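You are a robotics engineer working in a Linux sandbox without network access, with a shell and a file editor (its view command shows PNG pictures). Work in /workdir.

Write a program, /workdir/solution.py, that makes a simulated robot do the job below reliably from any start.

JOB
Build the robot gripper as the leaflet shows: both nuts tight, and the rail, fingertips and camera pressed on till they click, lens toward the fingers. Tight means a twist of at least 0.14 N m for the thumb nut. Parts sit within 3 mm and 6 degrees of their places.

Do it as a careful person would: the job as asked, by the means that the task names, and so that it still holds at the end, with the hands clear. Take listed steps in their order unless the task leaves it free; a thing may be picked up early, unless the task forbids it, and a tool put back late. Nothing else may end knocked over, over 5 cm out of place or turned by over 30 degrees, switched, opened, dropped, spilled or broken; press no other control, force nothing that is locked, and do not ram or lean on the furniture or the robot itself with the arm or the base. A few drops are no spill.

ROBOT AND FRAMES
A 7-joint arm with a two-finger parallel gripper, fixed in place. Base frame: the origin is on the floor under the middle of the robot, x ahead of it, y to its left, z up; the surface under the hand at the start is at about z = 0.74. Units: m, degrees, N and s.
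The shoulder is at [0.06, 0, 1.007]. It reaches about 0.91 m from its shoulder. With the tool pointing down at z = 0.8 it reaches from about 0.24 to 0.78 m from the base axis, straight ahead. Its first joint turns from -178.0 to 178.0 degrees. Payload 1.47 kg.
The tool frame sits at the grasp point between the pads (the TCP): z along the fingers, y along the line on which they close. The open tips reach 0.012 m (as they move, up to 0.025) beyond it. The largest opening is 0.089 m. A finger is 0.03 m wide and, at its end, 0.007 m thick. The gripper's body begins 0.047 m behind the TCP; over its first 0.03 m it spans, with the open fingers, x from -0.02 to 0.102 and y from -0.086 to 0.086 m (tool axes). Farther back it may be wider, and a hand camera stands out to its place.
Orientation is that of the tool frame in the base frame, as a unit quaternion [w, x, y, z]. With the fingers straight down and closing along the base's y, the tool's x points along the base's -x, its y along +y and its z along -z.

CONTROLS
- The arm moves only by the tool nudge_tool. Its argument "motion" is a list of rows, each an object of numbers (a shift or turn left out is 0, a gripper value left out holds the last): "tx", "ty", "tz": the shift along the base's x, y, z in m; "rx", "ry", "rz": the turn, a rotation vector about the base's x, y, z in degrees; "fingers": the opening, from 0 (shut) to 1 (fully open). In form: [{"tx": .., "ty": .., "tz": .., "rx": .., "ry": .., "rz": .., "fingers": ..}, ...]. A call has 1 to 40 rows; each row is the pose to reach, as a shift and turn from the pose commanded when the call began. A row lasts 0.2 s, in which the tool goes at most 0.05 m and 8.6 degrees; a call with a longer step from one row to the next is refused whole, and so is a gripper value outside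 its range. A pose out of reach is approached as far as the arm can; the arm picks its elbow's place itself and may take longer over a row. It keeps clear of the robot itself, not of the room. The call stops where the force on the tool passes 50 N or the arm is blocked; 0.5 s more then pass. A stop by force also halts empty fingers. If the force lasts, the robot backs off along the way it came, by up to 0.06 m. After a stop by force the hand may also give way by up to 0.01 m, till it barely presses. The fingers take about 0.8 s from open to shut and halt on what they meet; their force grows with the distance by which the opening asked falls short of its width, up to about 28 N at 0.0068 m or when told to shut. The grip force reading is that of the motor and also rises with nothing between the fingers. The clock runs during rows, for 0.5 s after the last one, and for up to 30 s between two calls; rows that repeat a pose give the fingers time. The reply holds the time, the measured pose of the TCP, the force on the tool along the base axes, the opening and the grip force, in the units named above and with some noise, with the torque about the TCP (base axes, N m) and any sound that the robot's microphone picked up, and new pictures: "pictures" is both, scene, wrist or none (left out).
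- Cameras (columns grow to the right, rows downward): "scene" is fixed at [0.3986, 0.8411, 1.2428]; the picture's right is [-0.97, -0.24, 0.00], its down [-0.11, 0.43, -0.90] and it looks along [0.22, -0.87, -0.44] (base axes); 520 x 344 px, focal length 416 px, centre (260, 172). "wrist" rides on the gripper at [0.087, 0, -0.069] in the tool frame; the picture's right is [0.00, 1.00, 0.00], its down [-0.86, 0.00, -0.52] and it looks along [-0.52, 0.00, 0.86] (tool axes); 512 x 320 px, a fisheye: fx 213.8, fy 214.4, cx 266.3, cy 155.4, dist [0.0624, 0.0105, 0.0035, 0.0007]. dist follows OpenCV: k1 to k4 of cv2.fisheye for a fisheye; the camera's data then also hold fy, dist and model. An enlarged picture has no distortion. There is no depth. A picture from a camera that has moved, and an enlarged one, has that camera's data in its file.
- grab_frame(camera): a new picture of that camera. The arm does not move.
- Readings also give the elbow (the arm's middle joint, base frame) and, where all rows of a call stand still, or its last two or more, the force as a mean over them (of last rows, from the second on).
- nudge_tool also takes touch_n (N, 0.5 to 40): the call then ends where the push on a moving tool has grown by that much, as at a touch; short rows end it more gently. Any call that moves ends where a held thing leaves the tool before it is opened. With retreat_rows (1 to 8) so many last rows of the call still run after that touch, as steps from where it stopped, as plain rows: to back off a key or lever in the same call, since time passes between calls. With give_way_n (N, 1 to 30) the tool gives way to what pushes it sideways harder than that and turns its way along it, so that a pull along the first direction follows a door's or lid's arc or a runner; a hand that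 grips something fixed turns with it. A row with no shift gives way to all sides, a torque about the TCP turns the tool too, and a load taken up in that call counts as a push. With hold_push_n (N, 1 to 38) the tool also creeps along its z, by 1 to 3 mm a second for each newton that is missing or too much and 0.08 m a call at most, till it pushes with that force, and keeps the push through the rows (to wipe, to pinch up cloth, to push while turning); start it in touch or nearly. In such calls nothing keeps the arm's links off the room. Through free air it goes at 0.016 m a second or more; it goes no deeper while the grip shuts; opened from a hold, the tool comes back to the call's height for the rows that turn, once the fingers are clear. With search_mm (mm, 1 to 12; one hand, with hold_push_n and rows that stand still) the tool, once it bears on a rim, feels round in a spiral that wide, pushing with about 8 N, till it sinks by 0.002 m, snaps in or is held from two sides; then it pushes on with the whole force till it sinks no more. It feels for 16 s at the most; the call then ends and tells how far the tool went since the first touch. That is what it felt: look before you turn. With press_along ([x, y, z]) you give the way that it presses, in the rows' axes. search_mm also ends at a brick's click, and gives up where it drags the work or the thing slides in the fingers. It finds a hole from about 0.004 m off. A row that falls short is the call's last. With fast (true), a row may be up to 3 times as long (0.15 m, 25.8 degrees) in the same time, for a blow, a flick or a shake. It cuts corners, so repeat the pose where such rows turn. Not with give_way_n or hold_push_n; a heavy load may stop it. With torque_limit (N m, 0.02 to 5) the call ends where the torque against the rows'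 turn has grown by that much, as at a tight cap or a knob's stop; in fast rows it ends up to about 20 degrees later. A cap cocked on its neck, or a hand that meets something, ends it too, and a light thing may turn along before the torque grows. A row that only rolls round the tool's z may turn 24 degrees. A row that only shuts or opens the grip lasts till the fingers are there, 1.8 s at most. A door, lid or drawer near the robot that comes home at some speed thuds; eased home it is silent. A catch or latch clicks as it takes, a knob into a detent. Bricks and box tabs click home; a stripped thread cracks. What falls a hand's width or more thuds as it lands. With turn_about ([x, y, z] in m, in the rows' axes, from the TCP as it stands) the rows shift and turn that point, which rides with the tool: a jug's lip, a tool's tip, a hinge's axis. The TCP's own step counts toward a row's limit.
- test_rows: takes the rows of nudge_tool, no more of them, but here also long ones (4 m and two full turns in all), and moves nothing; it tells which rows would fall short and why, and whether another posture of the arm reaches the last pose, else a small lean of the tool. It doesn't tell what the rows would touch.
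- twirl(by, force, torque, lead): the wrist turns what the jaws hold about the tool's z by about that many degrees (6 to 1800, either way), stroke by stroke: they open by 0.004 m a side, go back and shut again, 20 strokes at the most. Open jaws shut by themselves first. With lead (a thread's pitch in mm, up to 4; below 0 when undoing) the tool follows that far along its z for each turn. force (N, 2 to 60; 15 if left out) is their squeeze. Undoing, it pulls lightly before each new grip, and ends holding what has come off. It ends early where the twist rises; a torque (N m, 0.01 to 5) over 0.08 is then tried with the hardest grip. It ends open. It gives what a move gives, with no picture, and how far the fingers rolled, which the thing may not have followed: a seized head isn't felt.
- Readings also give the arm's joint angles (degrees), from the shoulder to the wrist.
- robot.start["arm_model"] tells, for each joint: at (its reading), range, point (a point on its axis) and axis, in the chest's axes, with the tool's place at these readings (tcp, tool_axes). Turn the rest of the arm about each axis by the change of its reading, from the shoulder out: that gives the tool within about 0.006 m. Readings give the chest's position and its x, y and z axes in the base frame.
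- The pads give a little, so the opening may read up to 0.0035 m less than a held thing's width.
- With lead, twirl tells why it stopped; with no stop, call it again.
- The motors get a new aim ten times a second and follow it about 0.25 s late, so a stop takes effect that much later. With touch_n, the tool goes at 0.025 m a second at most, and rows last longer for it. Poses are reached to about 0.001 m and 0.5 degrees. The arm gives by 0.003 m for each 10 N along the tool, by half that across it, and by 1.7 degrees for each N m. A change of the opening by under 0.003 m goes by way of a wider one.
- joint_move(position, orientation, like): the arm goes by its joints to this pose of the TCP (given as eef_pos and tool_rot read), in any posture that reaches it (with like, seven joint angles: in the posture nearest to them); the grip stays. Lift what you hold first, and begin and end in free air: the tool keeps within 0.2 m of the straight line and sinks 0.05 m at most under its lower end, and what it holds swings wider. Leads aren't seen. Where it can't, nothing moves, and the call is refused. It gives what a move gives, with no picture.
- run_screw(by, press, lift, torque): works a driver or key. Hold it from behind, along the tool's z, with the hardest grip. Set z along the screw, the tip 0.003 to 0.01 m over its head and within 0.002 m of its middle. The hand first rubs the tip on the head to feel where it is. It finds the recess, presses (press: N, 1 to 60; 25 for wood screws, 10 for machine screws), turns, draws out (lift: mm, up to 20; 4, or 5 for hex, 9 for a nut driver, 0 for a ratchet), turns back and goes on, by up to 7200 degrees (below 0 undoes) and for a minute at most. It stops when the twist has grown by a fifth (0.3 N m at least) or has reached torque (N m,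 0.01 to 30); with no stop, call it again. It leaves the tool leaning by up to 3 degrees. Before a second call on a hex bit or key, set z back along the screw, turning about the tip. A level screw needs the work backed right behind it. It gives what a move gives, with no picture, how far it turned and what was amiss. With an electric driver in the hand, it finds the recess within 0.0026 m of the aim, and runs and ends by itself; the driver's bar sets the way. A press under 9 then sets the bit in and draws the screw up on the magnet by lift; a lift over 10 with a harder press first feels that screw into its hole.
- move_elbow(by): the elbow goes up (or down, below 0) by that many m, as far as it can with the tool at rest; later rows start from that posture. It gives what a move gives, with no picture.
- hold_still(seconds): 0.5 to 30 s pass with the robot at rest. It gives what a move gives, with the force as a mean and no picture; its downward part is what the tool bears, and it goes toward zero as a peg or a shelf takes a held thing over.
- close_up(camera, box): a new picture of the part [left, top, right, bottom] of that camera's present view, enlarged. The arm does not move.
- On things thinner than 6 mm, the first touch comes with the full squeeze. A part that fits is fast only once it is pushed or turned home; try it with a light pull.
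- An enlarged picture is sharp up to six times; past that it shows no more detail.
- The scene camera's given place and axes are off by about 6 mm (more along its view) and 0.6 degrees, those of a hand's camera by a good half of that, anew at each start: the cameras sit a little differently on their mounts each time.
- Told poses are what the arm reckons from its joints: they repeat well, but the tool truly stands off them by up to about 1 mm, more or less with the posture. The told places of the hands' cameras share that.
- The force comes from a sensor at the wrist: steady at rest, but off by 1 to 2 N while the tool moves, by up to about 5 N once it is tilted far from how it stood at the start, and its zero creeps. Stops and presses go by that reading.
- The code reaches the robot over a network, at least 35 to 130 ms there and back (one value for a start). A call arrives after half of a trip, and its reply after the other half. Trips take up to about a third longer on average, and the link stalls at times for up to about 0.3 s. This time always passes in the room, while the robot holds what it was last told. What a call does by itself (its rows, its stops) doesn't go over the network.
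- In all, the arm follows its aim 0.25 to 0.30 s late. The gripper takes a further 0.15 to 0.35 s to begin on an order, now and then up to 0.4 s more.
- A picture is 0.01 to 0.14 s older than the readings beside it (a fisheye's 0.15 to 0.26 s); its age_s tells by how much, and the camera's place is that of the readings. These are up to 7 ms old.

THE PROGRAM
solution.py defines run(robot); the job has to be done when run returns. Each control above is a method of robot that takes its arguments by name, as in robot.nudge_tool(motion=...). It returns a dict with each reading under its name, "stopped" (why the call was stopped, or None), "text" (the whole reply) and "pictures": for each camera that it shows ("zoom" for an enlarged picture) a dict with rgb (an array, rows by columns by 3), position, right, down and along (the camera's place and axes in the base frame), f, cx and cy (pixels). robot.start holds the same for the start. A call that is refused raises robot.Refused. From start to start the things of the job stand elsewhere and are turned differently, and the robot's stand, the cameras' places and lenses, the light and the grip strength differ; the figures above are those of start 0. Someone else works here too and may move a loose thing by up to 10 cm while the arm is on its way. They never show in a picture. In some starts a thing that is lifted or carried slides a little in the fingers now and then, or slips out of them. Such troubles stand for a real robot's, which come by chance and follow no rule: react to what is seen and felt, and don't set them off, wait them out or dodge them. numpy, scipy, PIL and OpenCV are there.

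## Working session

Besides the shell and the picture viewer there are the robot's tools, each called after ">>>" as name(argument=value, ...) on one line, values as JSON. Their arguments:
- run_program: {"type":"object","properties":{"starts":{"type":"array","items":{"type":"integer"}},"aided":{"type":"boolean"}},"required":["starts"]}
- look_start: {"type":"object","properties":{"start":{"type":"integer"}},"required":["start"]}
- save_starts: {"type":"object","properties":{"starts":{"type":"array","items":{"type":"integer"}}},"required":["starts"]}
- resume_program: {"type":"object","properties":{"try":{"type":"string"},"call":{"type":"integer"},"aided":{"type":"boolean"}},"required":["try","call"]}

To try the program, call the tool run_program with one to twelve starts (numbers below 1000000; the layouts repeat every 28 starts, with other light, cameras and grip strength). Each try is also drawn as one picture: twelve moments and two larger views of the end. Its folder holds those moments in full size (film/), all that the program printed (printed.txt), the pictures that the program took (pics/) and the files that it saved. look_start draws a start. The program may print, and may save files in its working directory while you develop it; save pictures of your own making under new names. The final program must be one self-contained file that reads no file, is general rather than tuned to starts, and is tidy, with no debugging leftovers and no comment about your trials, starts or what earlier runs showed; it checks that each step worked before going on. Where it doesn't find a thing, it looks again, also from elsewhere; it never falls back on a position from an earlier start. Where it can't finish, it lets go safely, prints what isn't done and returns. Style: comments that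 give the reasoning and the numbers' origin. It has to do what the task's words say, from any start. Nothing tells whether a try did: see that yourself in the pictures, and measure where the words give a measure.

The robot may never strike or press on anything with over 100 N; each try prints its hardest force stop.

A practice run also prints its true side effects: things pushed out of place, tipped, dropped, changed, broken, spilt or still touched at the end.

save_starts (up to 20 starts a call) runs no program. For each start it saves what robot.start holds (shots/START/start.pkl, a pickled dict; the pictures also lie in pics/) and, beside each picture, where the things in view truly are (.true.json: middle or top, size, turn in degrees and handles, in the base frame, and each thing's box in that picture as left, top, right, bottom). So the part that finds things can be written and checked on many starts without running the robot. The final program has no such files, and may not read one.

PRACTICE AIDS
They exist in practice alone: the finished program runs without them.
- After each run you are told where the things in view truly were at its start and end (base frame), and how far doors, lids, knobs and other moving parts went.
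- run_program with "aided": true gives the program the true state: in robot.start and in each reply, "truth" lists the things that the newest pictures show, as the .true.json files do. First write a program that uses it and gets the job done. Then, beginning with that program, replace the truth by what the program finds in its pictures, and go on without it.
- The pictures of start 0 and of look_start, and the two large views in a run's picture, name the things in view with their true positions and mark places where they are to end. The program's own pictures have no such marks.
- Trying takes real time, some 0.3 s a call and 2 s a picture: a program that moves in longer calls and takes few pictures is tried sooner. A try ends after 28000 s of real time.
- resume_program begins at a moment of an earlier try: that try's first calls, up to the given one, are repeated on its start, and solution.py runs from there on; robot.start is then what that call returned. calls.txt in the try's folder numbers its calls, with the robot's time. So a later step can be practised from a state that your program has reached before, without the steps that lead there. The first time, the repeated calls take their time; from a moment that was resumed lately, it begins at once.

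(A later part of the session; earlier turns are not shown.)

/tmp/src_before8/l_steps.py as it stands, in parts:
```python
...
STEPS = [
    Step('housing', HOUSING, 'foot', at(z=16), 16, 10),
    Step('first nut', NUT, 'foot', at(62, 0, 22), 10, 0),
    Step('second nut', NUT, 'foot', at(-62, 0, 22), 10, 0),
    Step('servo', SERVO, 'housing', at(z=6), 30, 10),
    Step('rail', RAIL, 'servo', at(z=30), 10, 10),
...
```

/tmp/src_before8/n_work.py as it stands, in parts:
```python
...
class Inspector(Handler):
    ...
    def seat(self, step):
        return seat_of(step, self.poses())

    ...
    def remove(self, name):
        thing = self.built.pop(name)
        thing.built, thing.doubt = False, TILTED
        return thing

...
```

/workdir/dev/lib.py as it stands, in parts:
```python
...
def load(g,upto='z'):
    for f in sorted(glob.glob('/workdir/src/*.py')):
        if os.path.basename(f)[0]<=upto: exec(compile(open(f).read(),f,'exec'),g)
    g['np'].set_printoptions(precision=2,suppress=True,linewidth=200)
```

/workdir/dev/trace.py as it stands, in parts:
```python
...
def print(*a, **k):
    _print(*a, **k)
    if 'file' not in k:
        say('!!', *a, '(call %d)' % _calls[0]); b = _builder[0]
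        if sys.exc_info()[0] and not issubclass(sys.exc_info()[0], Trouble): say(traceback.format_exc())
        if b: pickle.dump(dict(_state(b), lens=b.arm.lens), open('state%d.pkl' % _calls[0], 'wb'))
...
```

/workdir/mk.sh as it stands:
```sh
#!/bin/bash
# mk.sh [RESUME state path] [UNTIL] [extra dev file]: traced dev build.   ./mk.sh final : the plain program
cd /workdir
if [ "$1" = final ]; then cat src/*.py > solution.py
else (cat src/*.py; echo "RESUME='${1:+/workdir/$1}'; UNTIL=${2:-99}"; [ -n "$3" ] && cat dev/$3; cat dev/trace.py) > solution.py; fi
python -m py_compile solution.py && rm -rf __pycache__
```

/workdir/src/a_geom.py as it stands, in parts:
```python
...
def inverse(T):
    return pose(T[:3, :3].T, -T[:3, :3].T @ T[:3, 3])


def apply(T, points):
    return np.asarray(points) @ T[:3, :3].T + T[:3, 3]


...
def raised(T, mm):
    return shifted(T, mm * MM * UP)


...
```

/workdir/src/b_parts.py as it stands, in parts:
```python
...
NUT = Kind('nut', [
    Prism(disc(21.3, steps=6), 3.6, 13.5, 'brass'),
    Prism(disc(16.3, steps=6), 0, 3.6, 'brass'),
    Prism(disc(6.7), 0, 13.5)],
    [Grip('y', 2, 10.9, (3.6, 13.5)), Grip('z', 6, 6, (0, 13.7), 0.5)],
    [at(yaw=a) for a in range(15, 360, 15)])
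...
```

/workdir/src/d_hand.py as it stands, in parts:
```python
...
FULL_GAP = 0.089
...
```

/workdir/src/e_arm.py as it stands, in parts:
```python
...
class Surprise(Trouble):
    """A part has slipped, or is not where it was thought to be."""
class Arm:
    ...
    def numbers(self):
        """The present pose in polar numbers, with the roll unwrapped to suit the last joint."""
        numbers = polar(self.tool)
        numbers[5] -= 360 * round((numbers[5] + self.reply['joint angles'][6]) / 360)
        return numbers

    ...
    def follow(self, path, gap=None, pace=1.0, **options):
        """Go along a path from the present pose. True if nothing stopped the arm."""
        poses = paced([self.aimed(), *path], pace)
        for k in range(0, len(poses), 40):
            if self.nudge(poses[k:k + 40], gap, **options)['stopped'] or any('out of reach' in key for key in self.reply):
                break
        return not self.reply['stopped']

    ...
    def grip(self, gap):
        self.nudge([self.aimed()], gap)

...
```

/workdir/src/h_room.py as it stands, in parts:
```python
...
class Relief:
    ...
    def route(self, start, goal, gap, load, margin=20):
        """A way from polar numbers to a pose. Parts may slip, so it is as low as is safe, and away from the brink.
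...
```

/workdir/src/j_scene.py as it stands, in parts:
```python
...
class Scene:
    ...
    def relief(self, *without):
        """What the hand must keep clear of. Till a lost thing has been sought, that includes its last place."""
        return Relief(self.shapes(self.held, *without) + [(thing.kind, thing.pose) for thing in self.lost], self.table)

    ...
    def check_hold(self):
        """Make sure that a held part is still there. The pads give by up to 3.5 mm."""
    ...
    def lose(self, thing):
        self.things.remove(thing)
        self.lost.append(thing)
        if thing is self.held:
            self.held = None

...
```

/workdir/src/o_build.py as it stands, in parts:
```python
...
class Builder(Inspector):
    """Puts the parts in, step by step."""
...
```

```bash
cd /workdir && cat src/k_plan.py src/l_steps.py dev/trace.py dev/sum.sh
```

```text
# ---------------------------------------------------------------------------
# Planning a part's way to its seat: at once, or set down for a better hold
# ---------------------------------------------------------------------------

# What it costs to set a part down and take it anew, in the units of the grasps' costs.
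REGRASP = 3.0

# The post and the finger barely stand, so they are stood against the foot's side. These are their poses before a
# wall that runs along x, with the side to which they would fall turned to it.
BRACED = {POST: at(y=-6), FINGER: at(y=-7, yaw=-90)}

# The tool's pose and opening at the part, the part's pose in the tool frame, and the width held. The part goes to a
# stop on the table, where brace may point to a wall or it may be let go aslant; or else to its seat, where it arrives
# in the like turn twin.
Move = collections.namedtuple('Move', 'cost thing tool opening hold width stop brace twin aslant', defaults=[False])
# The shut fingers' pose behind a part, and their way from there.
Push = collections.namedtuple('Push', 'cost thing tool way')


def move_of(cost, thing, here, grasp, stop=None, brace=None, twin=None):
    return Move(cost, thing, here.tool(grasp), here.opening(grasp), inverse(here.grasps.tools[grasp]),
                here.grasps.widths[grasp], stop, brace, twin)


def is_braced(kind, rest):
    return kind in BRACED and rest[2, 2] > 0.999


def stop_costs(kind):
    """The cost of setting a part down in each of its rests; one that topples easily costs more."""
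    return np.array([REGRASP + (1 if is_braced(kind, rest) else (10 / kind.steadiness(rest[:3, :3])) ** 2)
                     for rest in kind.rests])


def onward_costs(kind, seated):
    """For each rest and each grasp: what the way on to the seat costs once the part is lifted from that rest."""
    lying, own = np.array(lying_ways_of(kind)), grasps_of(kind).costs
    onward = np.tile(seated, (len(lying), 1))
    for _ in range(3):
        through = lying + (stop_costs(kind) + (own + lying + onward).min(1))[:, None]
        onward = np.array([np.minimum(seated, np.delete(through, k, 0).min(0)) for k in range(len(lying))])
    return onward


def free_spots(scene, relief, thing):
    """Bare places for a part, well within reach: first roomy ones near its way to the foot, and far from the brink."""
    cells = scene.cells[scene.open_cells() & (scene.table.inside(scene.cells) > thing.kind.radius + 0.03)]
    grid, step = relief.maps[8]
    room = cv2.distanceTransform((grid < TABLE_Z + MM).astype(np.uint8), cv2.DIST_L2, 5) * step * MM
    room = room[tuple(((cells[:, :2] - relief.CORNER) / (step * MM)).astype(int).T)] - thing.kind.radius
    radius = np.linalg.norm((cells - SHOULDER)[:, :2], axis=1)
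    way = sum(np.linalg.norm((cells - other.middle)[:, :2], axis=1) for other in (thing, *scene.of(FOOT)))
    cost = way + 12 * np.maximum(0, 0.05 - room) + 5 * np.maximum(0, np.abs(radius - 0.46) - 0.08)
    cost += 6 * np.maximum(0, 0.13 - scene.table.inside(cells))
    spots = []
    for k in np.argsort(cost):
        if room[k] > 0.004 and 0.28 < radius[k] < 0.68 and all(math.dist(cells[k], p) > 0.07 for p in spots + scene.blocked):
            spots.append(cells[k])
    return spots


def stops(kind, rest, spots, foot, relief):
    """Ways to set a part down in a rest, the cheapest first: a further cost, the pose, and the way to its brace."""
    if is_braced(kind, rest) and foot:
        for (yaw, half), x in itertools.product(((0, 55), (90, 84.9), (-90, 84.9), (180, 55)), (0, 20, -20, 40, -40)):
            wall = foot.pose @ at(yaw=yaw) @ at(x, -half)
            T, brace = wall @ BRACED[kind], wall[:3, 1]
            # The part must have room there, and to come in from the front.
            points = apply(T, kind.points)
            if min(relief.above(points - 0.004 * brace, 1), relief.above(points - 0.018 * brace, 8)) > -0.001:
                yield 0, T, brace
    upright = sum(np.allclose(rest[2, :3], (rest @ twin)[2, :3], atol=0.01) for twin in kind.twins)
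    for count, spot in enumerate(spots):
        for yaw in np.arange(0, 360 / upright, 30) + heading(spot - SHOULDER):
            yield 0.25 * count + 30 * is_braced(kind, rest), pose(turn('z', yaw), spot) @ rest, None


def staged_moves(scene, relief, thing, here, seated, foot):
    """Moves that set the part down where it can be taken for its seat, or at least nearer to that."""
    kind, own = thing.kind, here.grasps.costs
    lying, onward = np.array(lying_ways_of(kind)), onward_costs(kind, seated)
    if thing.staged:
        # It lies well within reach already, so to lay it down the same way again must lead straight to its seat.
        onward[kind.rest_of(thing.pose[2, :3])] = seated
    hopes = (own + here.costs.min(0) + lying).min(1) + stop_costs(kind) + (own + lying + onward).min(1)
    best, spots = math.inf, free_spots(scene, relief, thing)[:14]
    for k in np.argsort(hopes):
        useful = np.isfinite(lying[k]) & (np.isfinite(here.costs.min(0)) | np.isfinite(onward[k]))
        for extra, T, brace in stops(kind, kind.rests[k], spots, foot, relief):
            if hopes[k] + 1.5 * extra >= best:
                break
            stop, cost = Stance(kind, T, relief, only=useful), stop_costs(kind)[k] + extra
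            grasps, costs = best_grasps([here, stop], limit=best - cost)
            if len(grasps):
                _, further = best_grasps([stop], onward[k], limit=best - cost - costs[0])
                if len(further):
                    best = cost + costs[0] + further[0]
                    yield move_of(best, thing, here, grasps[0], stop.place(grasps[0]), brace)


def stances_of(thing, relief, failed):
    """The ways to take a part where it is: first square to it, then ever more askew. Grasps like failed ones cost more."""
    grasps = grasps_of(thing.kind)
    for skews in ((0,), (12, -12), (24, -24)):
        here = Stance(thing.kind, thing.pose, relief, skews=skews)
        for tool in failed:
            like = ((grasps.tools[:, :3, :3] * tool[:3, :3]).sum((1, 2)) > 2.9)
            here.costs += 2.0 * (like & (np.linalg.norm(grasps.tools[:, :3, 3] - tool[:3, 3], axis=1) < 0.008))
        here.test(np.flatnonzero(np.isfinite(here.costs.min(0))))
        yield here


def seated_stance(kind, seat, relief, lean):
    there = Stance(kind, seat, relief, lean)
    there.test(np.flatnonzero(np.isfinite(there.costs.min(0))))
    return there


def can_take(thing, relief):
    return any(len(best_grasps([Stance(thing.kind, thing.pose, relief, skews=(skew,))])[0]) for skew in (0, 12, -12))


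def plan_move(scene, thing, seat, lean, haste=0.0, ahead=None):
    """The next move for a part, or None. Haste makes a further stop dearer.

    With ahead, the shapes that will be built before its turn comes, the part is only moved to a stop,
    and one where it won't be in the way of the work.
    """
    kind, relief = thing.kind, scene.relief(thing)
    later = Relief(scene.shapes(thing) + ahead, scene.table) if ahead else relief
    there = seated_stance(kind, seat, later, lean)
    for here in stances_of(thing, relief, scene.failed[kind]):
        grasps, costs = best_grasps([here, there]) if ahead is None and not here.skews.any() else ([], [])
        moves = [move_of(cost - haste, thing, here, grasp, twin=inverse(seat) @ there.place(grasp))
                 for grasp, cost in zip(grasps, costs)]
        least = (here.grasps.costs + here.costs.min(0)).min() + (there.grasps.costs + there.costs.min(0)).min()
        if not moves or moves[0].cost > least + REGRASP:
            moves += staged_moves(scene, later, thing, here, there.costs.min(0), ahead is None and scene.of(FOOT)[0])
        if moves:
            return min(moves, key=lambda move: move.cost)
    return None


@functools.cache
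def basins(kind):
    """Directions of a part that may be upward as it is let go, the rest that it then rolls into, and the margin (degrees)."""
    ups = ends = unit(RANDOM.normal(size=(2500, 3)))
    arms = kind.weight_at - kind.corners
    for _ in range(150):
        # It rolls over its lowest corner, the way that lets its weight sink.
        arm = arms[(ends @ arms.T).argmax(1)]
        ends = unit(ends - 0.025 * unit(arm - (arm * ends).sum(1, keepdims=True) * ends))
    rests = kind.rest_of(ends)
    return ups, rests, np.degrees(np.arccos(np.where(rests == rests[:, None], -1, ups @ ups.T).max(1)))


def plan_tip(scene, thing, seat, lean):
    """A move that lets a part go aslant, just over the table, to roll into a better rest; or None.

    It serves thin parts, which can't be set down cleanly by a leaning hand, and those that lean on other things.
    """
    kind, relief = thing.kind, scene.relief(thing)
    grasps, (ups, rests, margins) = grasps_of(kind), basins(kind)
    worth = (grasps.costs + lying_ways_of(kind) + onward_costs(kind, seated_stance(kind, seat, relief, lean).costs.min(0))).min(1)
    # A rest that leads nowhere is still the better, the nearer it is to the usual one.
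    worth = np.minimum(worth, [40 - 10 * rest[2, :3] @ kind.usual[2, :3] for rest in kind.rests]) + stop_costs(kind)
    present = np.inf if thing.doubt is TILTED else worth[kind.rest_of(thing.pose[2, :3])]
    slants = [turn('y', -lean) @ turn('z', spin) @ DOWN for lean in (0, 20, 30, 40, 48, 55) for spin in range(0, 360, 45)]
    for here in stances_of(thing, relief, scene.failed[kind]):
        costs, options = grasps.costs + here.costs.min(0), []
        for grasp in [grasp for grasp in np.argsort(costs)[:1500:3] if costs[grasp] < np.inf]:
            rots = slants @ grasps.tools[grasp, :3, :3].T
            near = (rots[:, 2] @ ups.T).argmax(1)
            hand = np.vstack(hand_points(grasps.widths[grasp], min(FULL_GAP, grasps.widths[grasp] + PLAY)))
            lows = [(rots[:, 2] @ points.T).min(1) for points in (kind.corners, apply(grasps.tools[grasp], hand))]
            fall = np.maximum(0, lows[0] - lows[1])
            cost = costs[grasp] + worth[rests[near]] + 400 * fall + (25 / margins[near]) ** 2
            options += [(cost[k], grasp, rots[k]) for k in np.flatnonzero((worth[rests[near]] < present) & (margins[near] > 9))]
        moves, spots = [], free_spots(scene, relief, thing)[:6]
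        for (cost, grasp, rot), (count, spot) in itertools.product(sorted(options, key=lambda o: o[0])[:30], enumerate(spots)):
            places = np.array([pose(turn('z', yaw), spot) @ kind.resting(rot) for yaw in range(0, 360, 30)])
            tools, width = places @ grasps.tools[grasp], grasps.widths[grasp]
            total = cost + strain(tools) + 0.25 * count + 400 * np.maximum(0, -relief.spare(tools, width, width + PLAY))
            moves.append(move_of(total.min(), thing, here, grasp, places[total.argmin()])._replace(aslant=True))
        if any(move.cost < np.inf for move in moves):
            return min(moves, key=lambda move: move.cost)
    return None


# The lengths that a push may have, and by how much it must better a part's place.
MARKS, LEAST_GAIN = np.arange(0, 0.16, 0.003)[:, None], 0.015


def push_ways(scene, thing, relief):
    """The directions in which a part could slide, each with what its place would gain at the marks along it."""
    body = apply(thing.pose, thing.kind.points[::3])
    fixed = np.vstack([apply(other.pose, other.kind.points[::3]) for other in scene.things if other not in scene.loose()])
    fixed = KDTree(fixed[fixed[:, 2] > body[:, 2].min() + 0.008, :2])
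    for angle in heading(thing.middle - SHOULDER) + np.arange(0, 360, 15):
        way = turn('z', angle)[:, 0]
        places = thing.middle + MARKS * way
        # With the tool upright the arm reaches 0.72 m from its shoulder; to 0.65 m is near enough.
        badness = np.maximum(0, np.linalg.norm((places - SHOULDER)[:, :2], axis=1) - 0.65)
        badness += np.maximum(0, 0.06 - fixed.query(places[:, :2])[0]) + np.maximum(0, 0.08 - scene.table.inside(places))
        # It keeps clear of things on its way, but may touch one at first.
        heights = [relief.above(body + (MARKS * way)[:, None], margin) for margin in (1, 8)]
        free = (heights[0] > min(0, heights[0][0]) - 0.002) & (heights[1] > min(0, heights[1][0]) - 0.002)
        yield way, (badness[0] - badness)[:np.argmin(np.r_[free, False])]


def push_stances(thing, relief):
    """Free poses of the shut hand, with their costs, that have its lowest edge at a part's middle or at one of its ends."""
    weight, floor = apply(thing.pose, thing.kind.weight_at), thing.corners[:, 2].min()
    end = max(thing.corners - weight, key=lambda arm: math.hypot(*arm[:2]))
    rots = np.array([turn('z', heading(weight - SHOULDER) + yaw) @ turn('y', -lean) @ turn('z', spin) @ DOWN
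                     for yaw, lean in itertools.product(range(0, 360, 15), (0, 15, 30, 38, 46, 54))
                     for spin in ((0, 90, 180, -90) if lean else (0,))])
    lowest = np.c_[np.sign(rots[:, 2, :2].round(3)) * (-0.016, -0.007), np.full(len(rots), tip_reach(0))]
    for share, height in itertools.product((0, 0.85, -0.85), (floor + 0.0025, weight[2] + 0.002)):
        tools = np.array([pose(rot, np.r_[(weight + share * end)[:2], height] - rot @ edge) for rot, edge in zip(rots, lowest)])
        costs = strain(tools) + abs(share) + 100 * (height - floor) + 3 * np.abs(rots[:, 2, 1])
        free = np.isfinite(costs) & (relief.spare(tools, 0, 0) > MM)
        yield from zip(costs[free], tools[free])


def plan_push(scene, thing):
    """A push with the shut fingers, behind a part or in its hole, that brings it nearer or into the open; or None."""
    relief, best = scene.relief(thing), Push(np.inf, thing, None, None)
    fingers = box_points([np.add(box, [(-2, 2), (-2, 2), (0, -1.5)]) for box in hand_boxes(0)[0]], 3)
    ways = [(way, gains) for way, gains in push_ways(scene, thing, relief) if gains.max() > LEAST_GAIN]
    options = [(cost - 60 * gains.max(), first, way, gains) for cost, first in push_stances(thing, relief) for way, gains in ways]
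    for hope, first, way, gains in sorted(options, key=lambda option: option[0])[:6000]:
        if hope > best.cost:
            break
        points = apply(first, fingers) - (MARKS[:40] * way)[:, None]
        touched = thing.kind.occupies(apply(inverse(thing.pose), points)).any(1)
        tool = shifted(first, -MARKS[touched.argmin()] * way)
        # The fingers must stand clear of the part, and meet it within 15 mm.
        meets = thing.kind.occupies(apply(inverse(thing.pose), apply(tool, fingers) + 0.015 * way)).any()
        if meets and relief.spare(np.array([tool, tool @ at(z=-HOVER)]), 0, 0).min() > MM:
            tools = np.array([shifted(tool, step) for step in MARKS[:len(gains)] * way])
            free = np.isfinite(strain(tools)) & (relief.spare(tools, 0, 0) > MM)
            gained = gains * np.cumprod(free)
            cost = hope + 60 * (gains.max() - gained.max())
            if gained.max() > LEAST_GAIN and cost < best.cost:
                best = Push(cost, thing, tool, MARKS[gained.argmax()] * way)
    return best if best.cost < np.inf else None


def plan_rest(scene, thing):
    """A place on the table for a part as it is held now: in one of its rests, or else just as it hangs."""
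    kind, relief = thing.kind, scene.relief(thing)
    width, found = round(thing.width, 3), []
    rests = [(rest @ twin, cost + (rest is not kind.usual) + 30 * is_braced(kind, rest))
             for rest, cost in zip(kind.rests, stop_costs(kind)) for twin in kind.twins[:4]
             if lean_of(rest @ twin @ inverse(thing.hold)) < MOST_LEAN + 5]
    rests.append((kind.resting(DOWN @ thing.hold[:3, :3]), 25))
    for (count, spot), (rest, cost) in itertools.product(enumerate(free_spots(scene, relief, thing)[:10]), rests):
        places = np.array([pose(turn('z', yaw), spot) @ rest for yaw in range(0, 360, 30)])
        tools = places @ inverse(thing.hold)
        # After a slide the fingers may reach lower than the part, which then has to fall the rest of the way.
        falls = np.maximum(0, -relief.spare(tools, width, width + PLAY))
        found += zip(strain(tools) + cost + 0.2 * count + 1000 * falls, places)
    cost, place = min(found, key=lambda f: f[0], default=(np.inf, None))
    if cost == np.inf:
        raise Trouble(f'there is no place to set the {kind.name} down')
    return place


# ---------------------------------------------------------------------------
# The leaflet's steps
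# ---------------------------------------------------------------------------

# Each part has its seat on a host (mm) and goes in by depth (mm); the hand may lean so far (degrees) there.
Step = collections.namedtuple('Step', 'name kind host seat depth lean')
# A link joins one of the crank's pins to a slider's; with the slider at x = 61 mm they are 46 mm apart, as its holes are.
CRANK_PIN, SLIDER_PIN = np.array([0, 18, 10]) * MM, np.array([-16, 8, 10]) * MM
STEPS = [
    Step('housing', HOUSING, 'foot', at(z=16), 16, 10),
    Step('first nut', NUT, 'foot', at(62, 0, 22), 10, 0),
    Step('second nut', NUT, 'foot', at(-62, 0, 22), 10, 0),
    Step('servo', SERVO, 'housing', at(z=6), 30, 10),
    Step('rail', RAIL, 'servo', at(z=30), 10, 10),
    Step('crank', CRANK, 'servo', at(z=40), 14, 10),
    Step('first slider', SLIDER, 'rail', at(60.7, 0, 10), 6, 10),
    Step('second slider', SLIDER, 'rail', at(-60.7, 0, 10, 180), 6, 10),
    Step('first link', LINK, 'first slider', None, 11, 10),
    Step('second link', LINK, 'second slider', None, 11, 10),
    Step('first finger', FINGER, 'first slider', at(10, 0, 10), 18, 50),
    Step('second finger', FINGER, 'second slider', at(10, 0, 10), 18, 50),
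    Step('first fingertip', FINGERTIP, 'first finger', at(-13, 0, 66), 18, 10),
    Step('second fingertip', FINGERTIP, 'second finger', at(-13, 0, 66), 18, 10),
    Step('post', POST, 'housing', at(0, 44, 6), 18, 50),
    Step('camera', CAMERA, 'post', at(0, 14, 82), 12, 10)]
STEP_NAMED = {step.name: step for step in STEPS}
CLICKING = (RAIL, FINGERTIP, CAMERA)

# How a seated part can be off its seat, with 0.3 to 0.6 mm of clearance: along x and y (mm), tilted, turned (degrees).
SLACK = {FOOT: (0.3, 0.3, 0.01, 0.15), HOUSING: (0.3, 0.3, 0.01, 0.2), NUT: (0.3, 0.3, 0.1, 0.01),
         SERVO: (0.3, 0.3, 0.2, 0.7), RAIL: (0.4, 0.4, 0.02, 0.7), CRANK: (0.3, 0.3, 0.05, 2),
         SLIDER: (1.5, 0.4, 0.05, 0.7), LINK: (0.7, 0.5, 0.1, 1), FINGER: (0.5, 0.3, 0.8, 1),
         FINGERTIP: (0.5, 0.5, 0.7, 1.5), POST: (0.2, 0.2, 1, 1), CAMERA: (0.7, 0.7, 1, 1.5)}


def link_pins(step, poses):
    """The two pins for a link: of the crank's two, the one on the same side as the slider's."""
    slider = apply(poses[step.host], SLIDER_PIN)
    return min(apply(poses['crank'], [CRANK_PIN * (1, s, 1) for s in SIDES]), key=lambda p: math.dist(p, slider)), slider


def hosts_of(name):
    """The names of the parts that a step's part sits on."""
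    step = STEP_NAMED.get(name)
    return [step.host, *['crank'] * (step.kind is LINK)] if step else []


def bearers_of(name):
    """The name itself and those of all the parts beneath it."""
    return {name}.union(*map(bearers_of, hosts_of(name)))


def seat_of(step, poses):
    """Where a step's part belongs, given the poses of the parts before it by their steps' names."""
    if step.kind is LINK:
        a, b = link_pins(step, poses)
        return pose(turn('z', heading(b - a)), (a + b) / 2)
    return poses[step.host] @ step.seat


# ======================= dev tracing (never in the final file) =======================
import pickle, os, json, time, traceback, copyreg, sys
_log = open('trace.txt', 'w', buffering=1)
def say(*a): print(*a, file=_log)
np.set_printoptions(precision=2, suppress=True, linewidth=200)
_calls = [0]; _pics = [0]
class Traced:
    def __init__(self, robot): self._r = robot; self.start = robot.start; self.Refused = robot.Refused; self._last = robot.start
    def __getattr__(self, name):
        f = getattr(self._r, name)
        def call(**kw):
            try: r = f(**kw)
            except Exception as e: say('REFUSED', name, e); raise
            _calls[0] += 1
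            if name in ('close_up', 'grab_frame', 'test_rows'):
                if r.get('heard'): say('  #%d picture heard %s' % (_calls[0], r['heard']))
                return r
            m = kw.get('motion'); o = {k: v for k, v in kw.items() if k != 'motion'}
            what = name if not m else '%dr d%s%s' % (len(m), np.round([m[-1].get(k, 0) * 1e3 for k in ('tx', 'ty', 'tz')], 1), ' f%.2f' % m[-1]['fingers'] if 'fingers' in m[-1] else '')
            extra = {k: v for k, v in r.items() if k not in ('t', 'eef_pos', 'tool_rot', 'ft_force', 'ft_torque', 'finger_gap', 'grip_force', 'joint angles', 'elbow', 'chest position', 'chest axes', 'text', 'pictures', 'stopped', 'truth', 'mean force', 'mean torque') and not k.startswith(('joints allow', 'stopped in') + ('out of',) * (name == 'move_elbow'))}
            say('  #%d t%.0f %s %s -> went%s z%.1f F%s gap%.1f%s%s' % (_calls[0], r['t'], what, ' '.join('%s=%s' % kv for kv in o.items() if kv[0] != 'press_along'), np.round((np.array(r['eef_pos']) - self._last['eef_pos']) * 1e3, 1), r['eef_pos'][2] * 1e3,
                np.round(r['ft_force'], 1), r['finger_gap'] * 1e3, ' STOP ' + str(r['stopped']).split(';')[0].replace('stopped in ','').replace('the force on the tool changed by as much as was asked','touch') if r['stopped'] else '', ' ' + str(extra) if extra else ''))
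            if name in ('twirl', 'joint_move') or abs(r['joint angles'][4]) > 90 or r['joint angles'][5] < 10: say('     j', r['joint angles'], r['ft_torque'])
            self._last = r
            return r
        return call
_zoom = Arm.zoom
_current = [None]
def _flush():
    v = _current[0]
    if v is not None: cv2.imwrite('v%03d.jpg' % v.number, v.drawn, [cv2.IMWRITE_JPEG_QUALITY, 88])
def zoom(self, box):
    _flush()
    class R:
        def close_up(s, **kw):
            s.r = robot.close_up(**kw); return s.r
    robot, r = self.robot, R(); self.robot = r
    try: v = _zoom(self, box)
    finally: self.robot = robot
    pic = r.r['pictures']['zoom']; _pics[0] += 1; v.number = _pics[0]
    v.drawn = (255 * (pic['rgb'][:, :, ::-1] / 255.) ** .7).astype(np.uint8).copy()
    cv2.putText(v.drawn, '%d %s' % (v.number, _stage[0]), (4, 16), 0, .55, (0, 255, 255), 2)
    b = _builder[0]
    pickle.dump(dict(pic=pic, tcp=self.tool[:3, 3].copy(), mount=self.mount, gap=self.gap, stage=_stage[0], state=_state(b)), open('v%03d.pkl' % v.number, 'wb'))
    _current[0] = v
    return v
Arm.zoom = zoom
_stage = ['survey']; _builder = [None]; _quiet = [0]
def _logged(f, tag):
    def g(views, group, frame, doubt, *rest):
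        _quiet[0] += 1
        try: r = f(views, group, frame, doubt, *rest)
        finally: _quiet[0] -= 1
        if not _quiet[0] and len(views) == 1 and hasattr(views[0], 'drawn') and isinstance(group[0][0], Kind):
            v = views[0]; D = inverse(frame) @ r.motion @ frame
            say('  %s v%d %s: share %.2f n%d d%s r%s' % (tag, v.number, group[0][0].name if len(group) == 1 else 'build', r.share, r.borne, np.round(D[:3, 3] * 1e3, 1), np.round(np.degrees(rotvec(D[:3, :3])), 1)))
            pts = apply(r.motion, seen_edges(v, group, r.motion, rest[-1])[0])
            for u in v.project(pts): cv2.circle(v.drawn, tuple((u * 16).astype(int)), 12, ((255, 0, 255) if tag == 'fit' else (255, 255, 0)) if len(group) == 1 else (0, 255, 0), -1, cv2.LINE_AA, 4)
        return r
    return g
fit = _logged(fit, 'fit'); wide_fit = _logged(wide_fit, 'wide')
def _hush(owner, name):
    f = getattr(owner, name) if owner else globals()[name]
    def g(*a, **k):
        _quiet[0] += 1
        try: return f(*a, **k)
        finally: _quiet[0] -= 1
    setattr(owner, name, g) if owner else globals().__setitem__(name, g)
_hush(Scene, 'detect'); _hush(None, 'fallen_pose'); _hush(None, 'merit')
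def _state(b):
    s = b.scene
    return dict(things=[dict(vars(t), kind=t.kind.name) for t in s.things], held=s.things.index(s.held) if s.held in s.things else None,
                built={n: s.things.index(t) for n, t in b.built.items()}, table=vars(s.table), green=s.green, mount=b.arm.mount,
                lost=[dict(vars(t), kind=t.kind.name) for t in s.lost], sounds=list(b.arm.sounds), failed={k.name: v for k, v in s.failed.items()})
def _announce(name):
    f = getattr(Builder, name)
    def g(self, *a, **k):
        what = ' '.join(x.name if isinstance(x, Step) else x.kind.name if isinstance(x, Thing) else
                        '%s cost%.1f w%.0f lean%.0f tcp%s' % (x.thing.kind.name, x.cost, x.width * 1e3, lean_of(x.tool), inverse(x.hold)[:3, 3] * 1e3) if isinstance(x, Move) else '%s lean%.0f pull%s' % (x.thing.kind.name, lean_of(x.tool), x.way * 1e3) if isinstance(x, Push) else (x[0] if len(x) == 1 else 'all') if isinstance(x, list) else '' for x in a)
        if name == 'advance':
            say('== %s try %d (call %d) cpu %.0f' % (what, a[1], _calls[0], time.process_time())); pickle.dump(dict(_state(self), lens=self.arm.lens), open('state%d.pkl' % _calls[0], 'wb'))
        else: say(' ' + name, what)
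        _stage[0] = name + ' ' + what[:24]
        return f(self, *a, **k)
    setattr(Builder, name, g)
for _n in ('advance', 'take', 'set_down', 'put_in', 'push', 'make_way', 'put_aside', 'inspect', 'peck', 'finish'): _announce(_n)
_init = Builder.__init__
def _binit(self, robot):
    _builder[0] = self
    if RESUME:
        d = pickle.load(open(RESUME, 'rb')); _calls[0] = int(RESUME.split('state')[-1][:-4])
        self.robot = robot; robot.start = dict(robot.start, pictures=dict(wrist=d['lens']))
        _T = Table.__init__; Table.__init__ = lambda t, p: vars(t).update(d['table'])
        _init(self, robot); s = self.scene
        kinds = {k.name: k for k in [*KIT, LEAFLET]}
        for t in d['things']:
            th = Thing(kinds[t['kind']], t['pose']); vars(th).update(t, kind=th.kind); s.things.append(th)
        self.built = {n: s.things[k] for n, k in d['built'].items()}
        s.green, s.calibrated, self.arm.mount = d['green'], True, d['mount']
        s.survey = lambda: None; s.held = None if d['held'] is None else s.things[d['held']]
        for t in d.get('lost', []):
            th = Thing(kinds[t['kind']], t['pose']); vars(th).update(t, kind=th.kind); s.lost.append(th)
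        self.arm.sounds = d.get('sounds', ['snap'] * sum(t.kind in CLICKING for t in self.built.values()))
        s.failed.update({kinds[k]: v for k, v in d.get('failed', {}).items()})
    else: _init(self, robot)
Builder.__init__ = _binit
_print = print
def print(*a, **k):
    _print(*a, **k)
    if 'file' not in k:
        say('!!', *a, '(call %d)' % _calls[0]); b = _builder[0]
        if sys.exc_info()[0] and not issubclass(sys.exc_info()[0], Trouble): say(traceback.format_exc())
        if b: pickle.dump(dict(_state(b), lens=b.arm.lens), open('state%d.pkl' % _calls[0], 'wb'))
_run = run
def run(robot):
    try: _run(Traced(robot))
    except BaseException: say(traceback.format_exc()); raise
    finally: _flush()
_detect = Scene.detect
def _d(self, scans, any_way):
    before = list(self.things); r = _detect(self, scans, any_way)
    say('  detect(%d scans): new %s; missing %s' % (len(scans), ['%s r%.2f z%.0f up%s' % (t.kind.name, math.dist(t.middle[:2], SHOULDER[:2]), t.middle[2] * 1e3, np.round(t.pose[2, :3], 1)) for t in self.things if t not in before] if before[2:] else '..', [k.name for k in self.missing()]))
    return r
Scene.detect = _d
_examine = Scene.examine
def _e(self, thing, reach):
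    _stage[0] = 'examine ' + thing.kind.name; first = _pics[0] + 1; r = _examine(self, thing, reach)
    say('  examine %s reach %.2f v%d-%d: share %s at %s up %s %s' % (thing.kind.name, reach, first, _pics[0], r and round(r, 2), thing.middle * 1e3, thing.pose[2, :3], 'flat' if thing.doubt is LEVEL else 'tilted'))
    return r
Scene.examine = _e
if UNTIL < 99: Builder.steps_left = lambda self: [step for step in STEPS[:UNTIL] if step.name not in self.built]
#!/bin/bash
# sum.sh RUN : one block per start with the troubles
for d in /workdir/runs/$1*; do f=$d/trace.txt
echo "## $(basename $d) $(grep -o ' t[0-9]* ' $f | tail -1) calls $(grep -c '^  #' $f) searches $(grep -c search_mm $f) pops $(grep -c "pop" $f) $(grep -o 'cpu [0-9]*' $f | tail -1) last: $(grep '^==' $f | tail -1 | cut -c4-40)"
grep -E '^!!|Error|REFUSED' $f | sed -E 's/ \(call [0-9]+\)//' | uniq -c | sed -E 's/^ +1 //; s/^ +//; s/!! //' | cut -c1-150 | head -${N:-8}; done
```

```bash
cd /workdir && cat > dev/exp_drop2.py <<'EOF'


# ---- dev: drop parts on the way to their seats, and let the normal build recover
import pickle as _pk
PLANS = {6: ['crank', 'first link', 'first fingertip'], 20: ['servo', 'first slider', 'first finger', 'camera'],
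         24: ['rail', 'second link', 'post'], 14: ['housing', 'first nut', 'second slider', 'second fingertip'],
         16: ['second nut', 'crank', 'second finger'], 18: ['servo', 'crank', 'first link', 'first finger'],
         21: ['first nut', 'rail', 'first slider', 'post'], 25: ['crank', 'second link', 'second finger', 'camera']}
_real_run = run
def run(robot):
    n = min(PLANS, key=lambda k: math.dist(_pk.load(open(f'/workdir/shots/{k}/start.pkl', 'rb'))['eef_pos'], robot.start['eef_pos']))
    drops = list(PLANS[n]); rng = np.random.default_rng(n + 100); print('plan', n, drops)
    wanted = set(drops)
    Builder.steps_left = lambda self: [s for s in STEPS if s.name not in self.built and (s.kind is not NUT or s.name in wanted)]
    put_in = Builder.put_in
    def dropping(self, step, twin):
        if step.name not in drops:
            return put_in(self, step, twin)
        drops.remove(step.name)
        scene, arm = self.scene, self.arm
        held = scene.held
        goal = raised(self.seat(step) @ twin @ inverse(held.hold), step.depth + 9)
        path = scene.relief().route(arm.numbers(), goal, arm.gap, apply(held.hold, held.kind.points[::4]))
        left = rng.uniform(0.008, 0.10)
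        k = next(k for k, T in enumerate(path) if math.dist(T[:2, 3], goal[:2, 3]) < left)
        arm.follow(path[:k + 1], None, 0.8); scene.check_hold()
        print('DROP', step.name, round(left * 1e3))
        arm.grip(min(FULL_GAP, arm.gap + 0.02)); arm.hold_for = None
        held.pose = arm.tool @ held.hold; scene.lose(held)
        arm.follow([raised(arm.tool, 30)], pace=0.5)
        raise Surprise('dropped on purpose')
    Builder.put_in = dropping
    _real_run(robot)
EOF
./mk.sh "" 99 exp_drop2.py; nproc
```

```text
2
```

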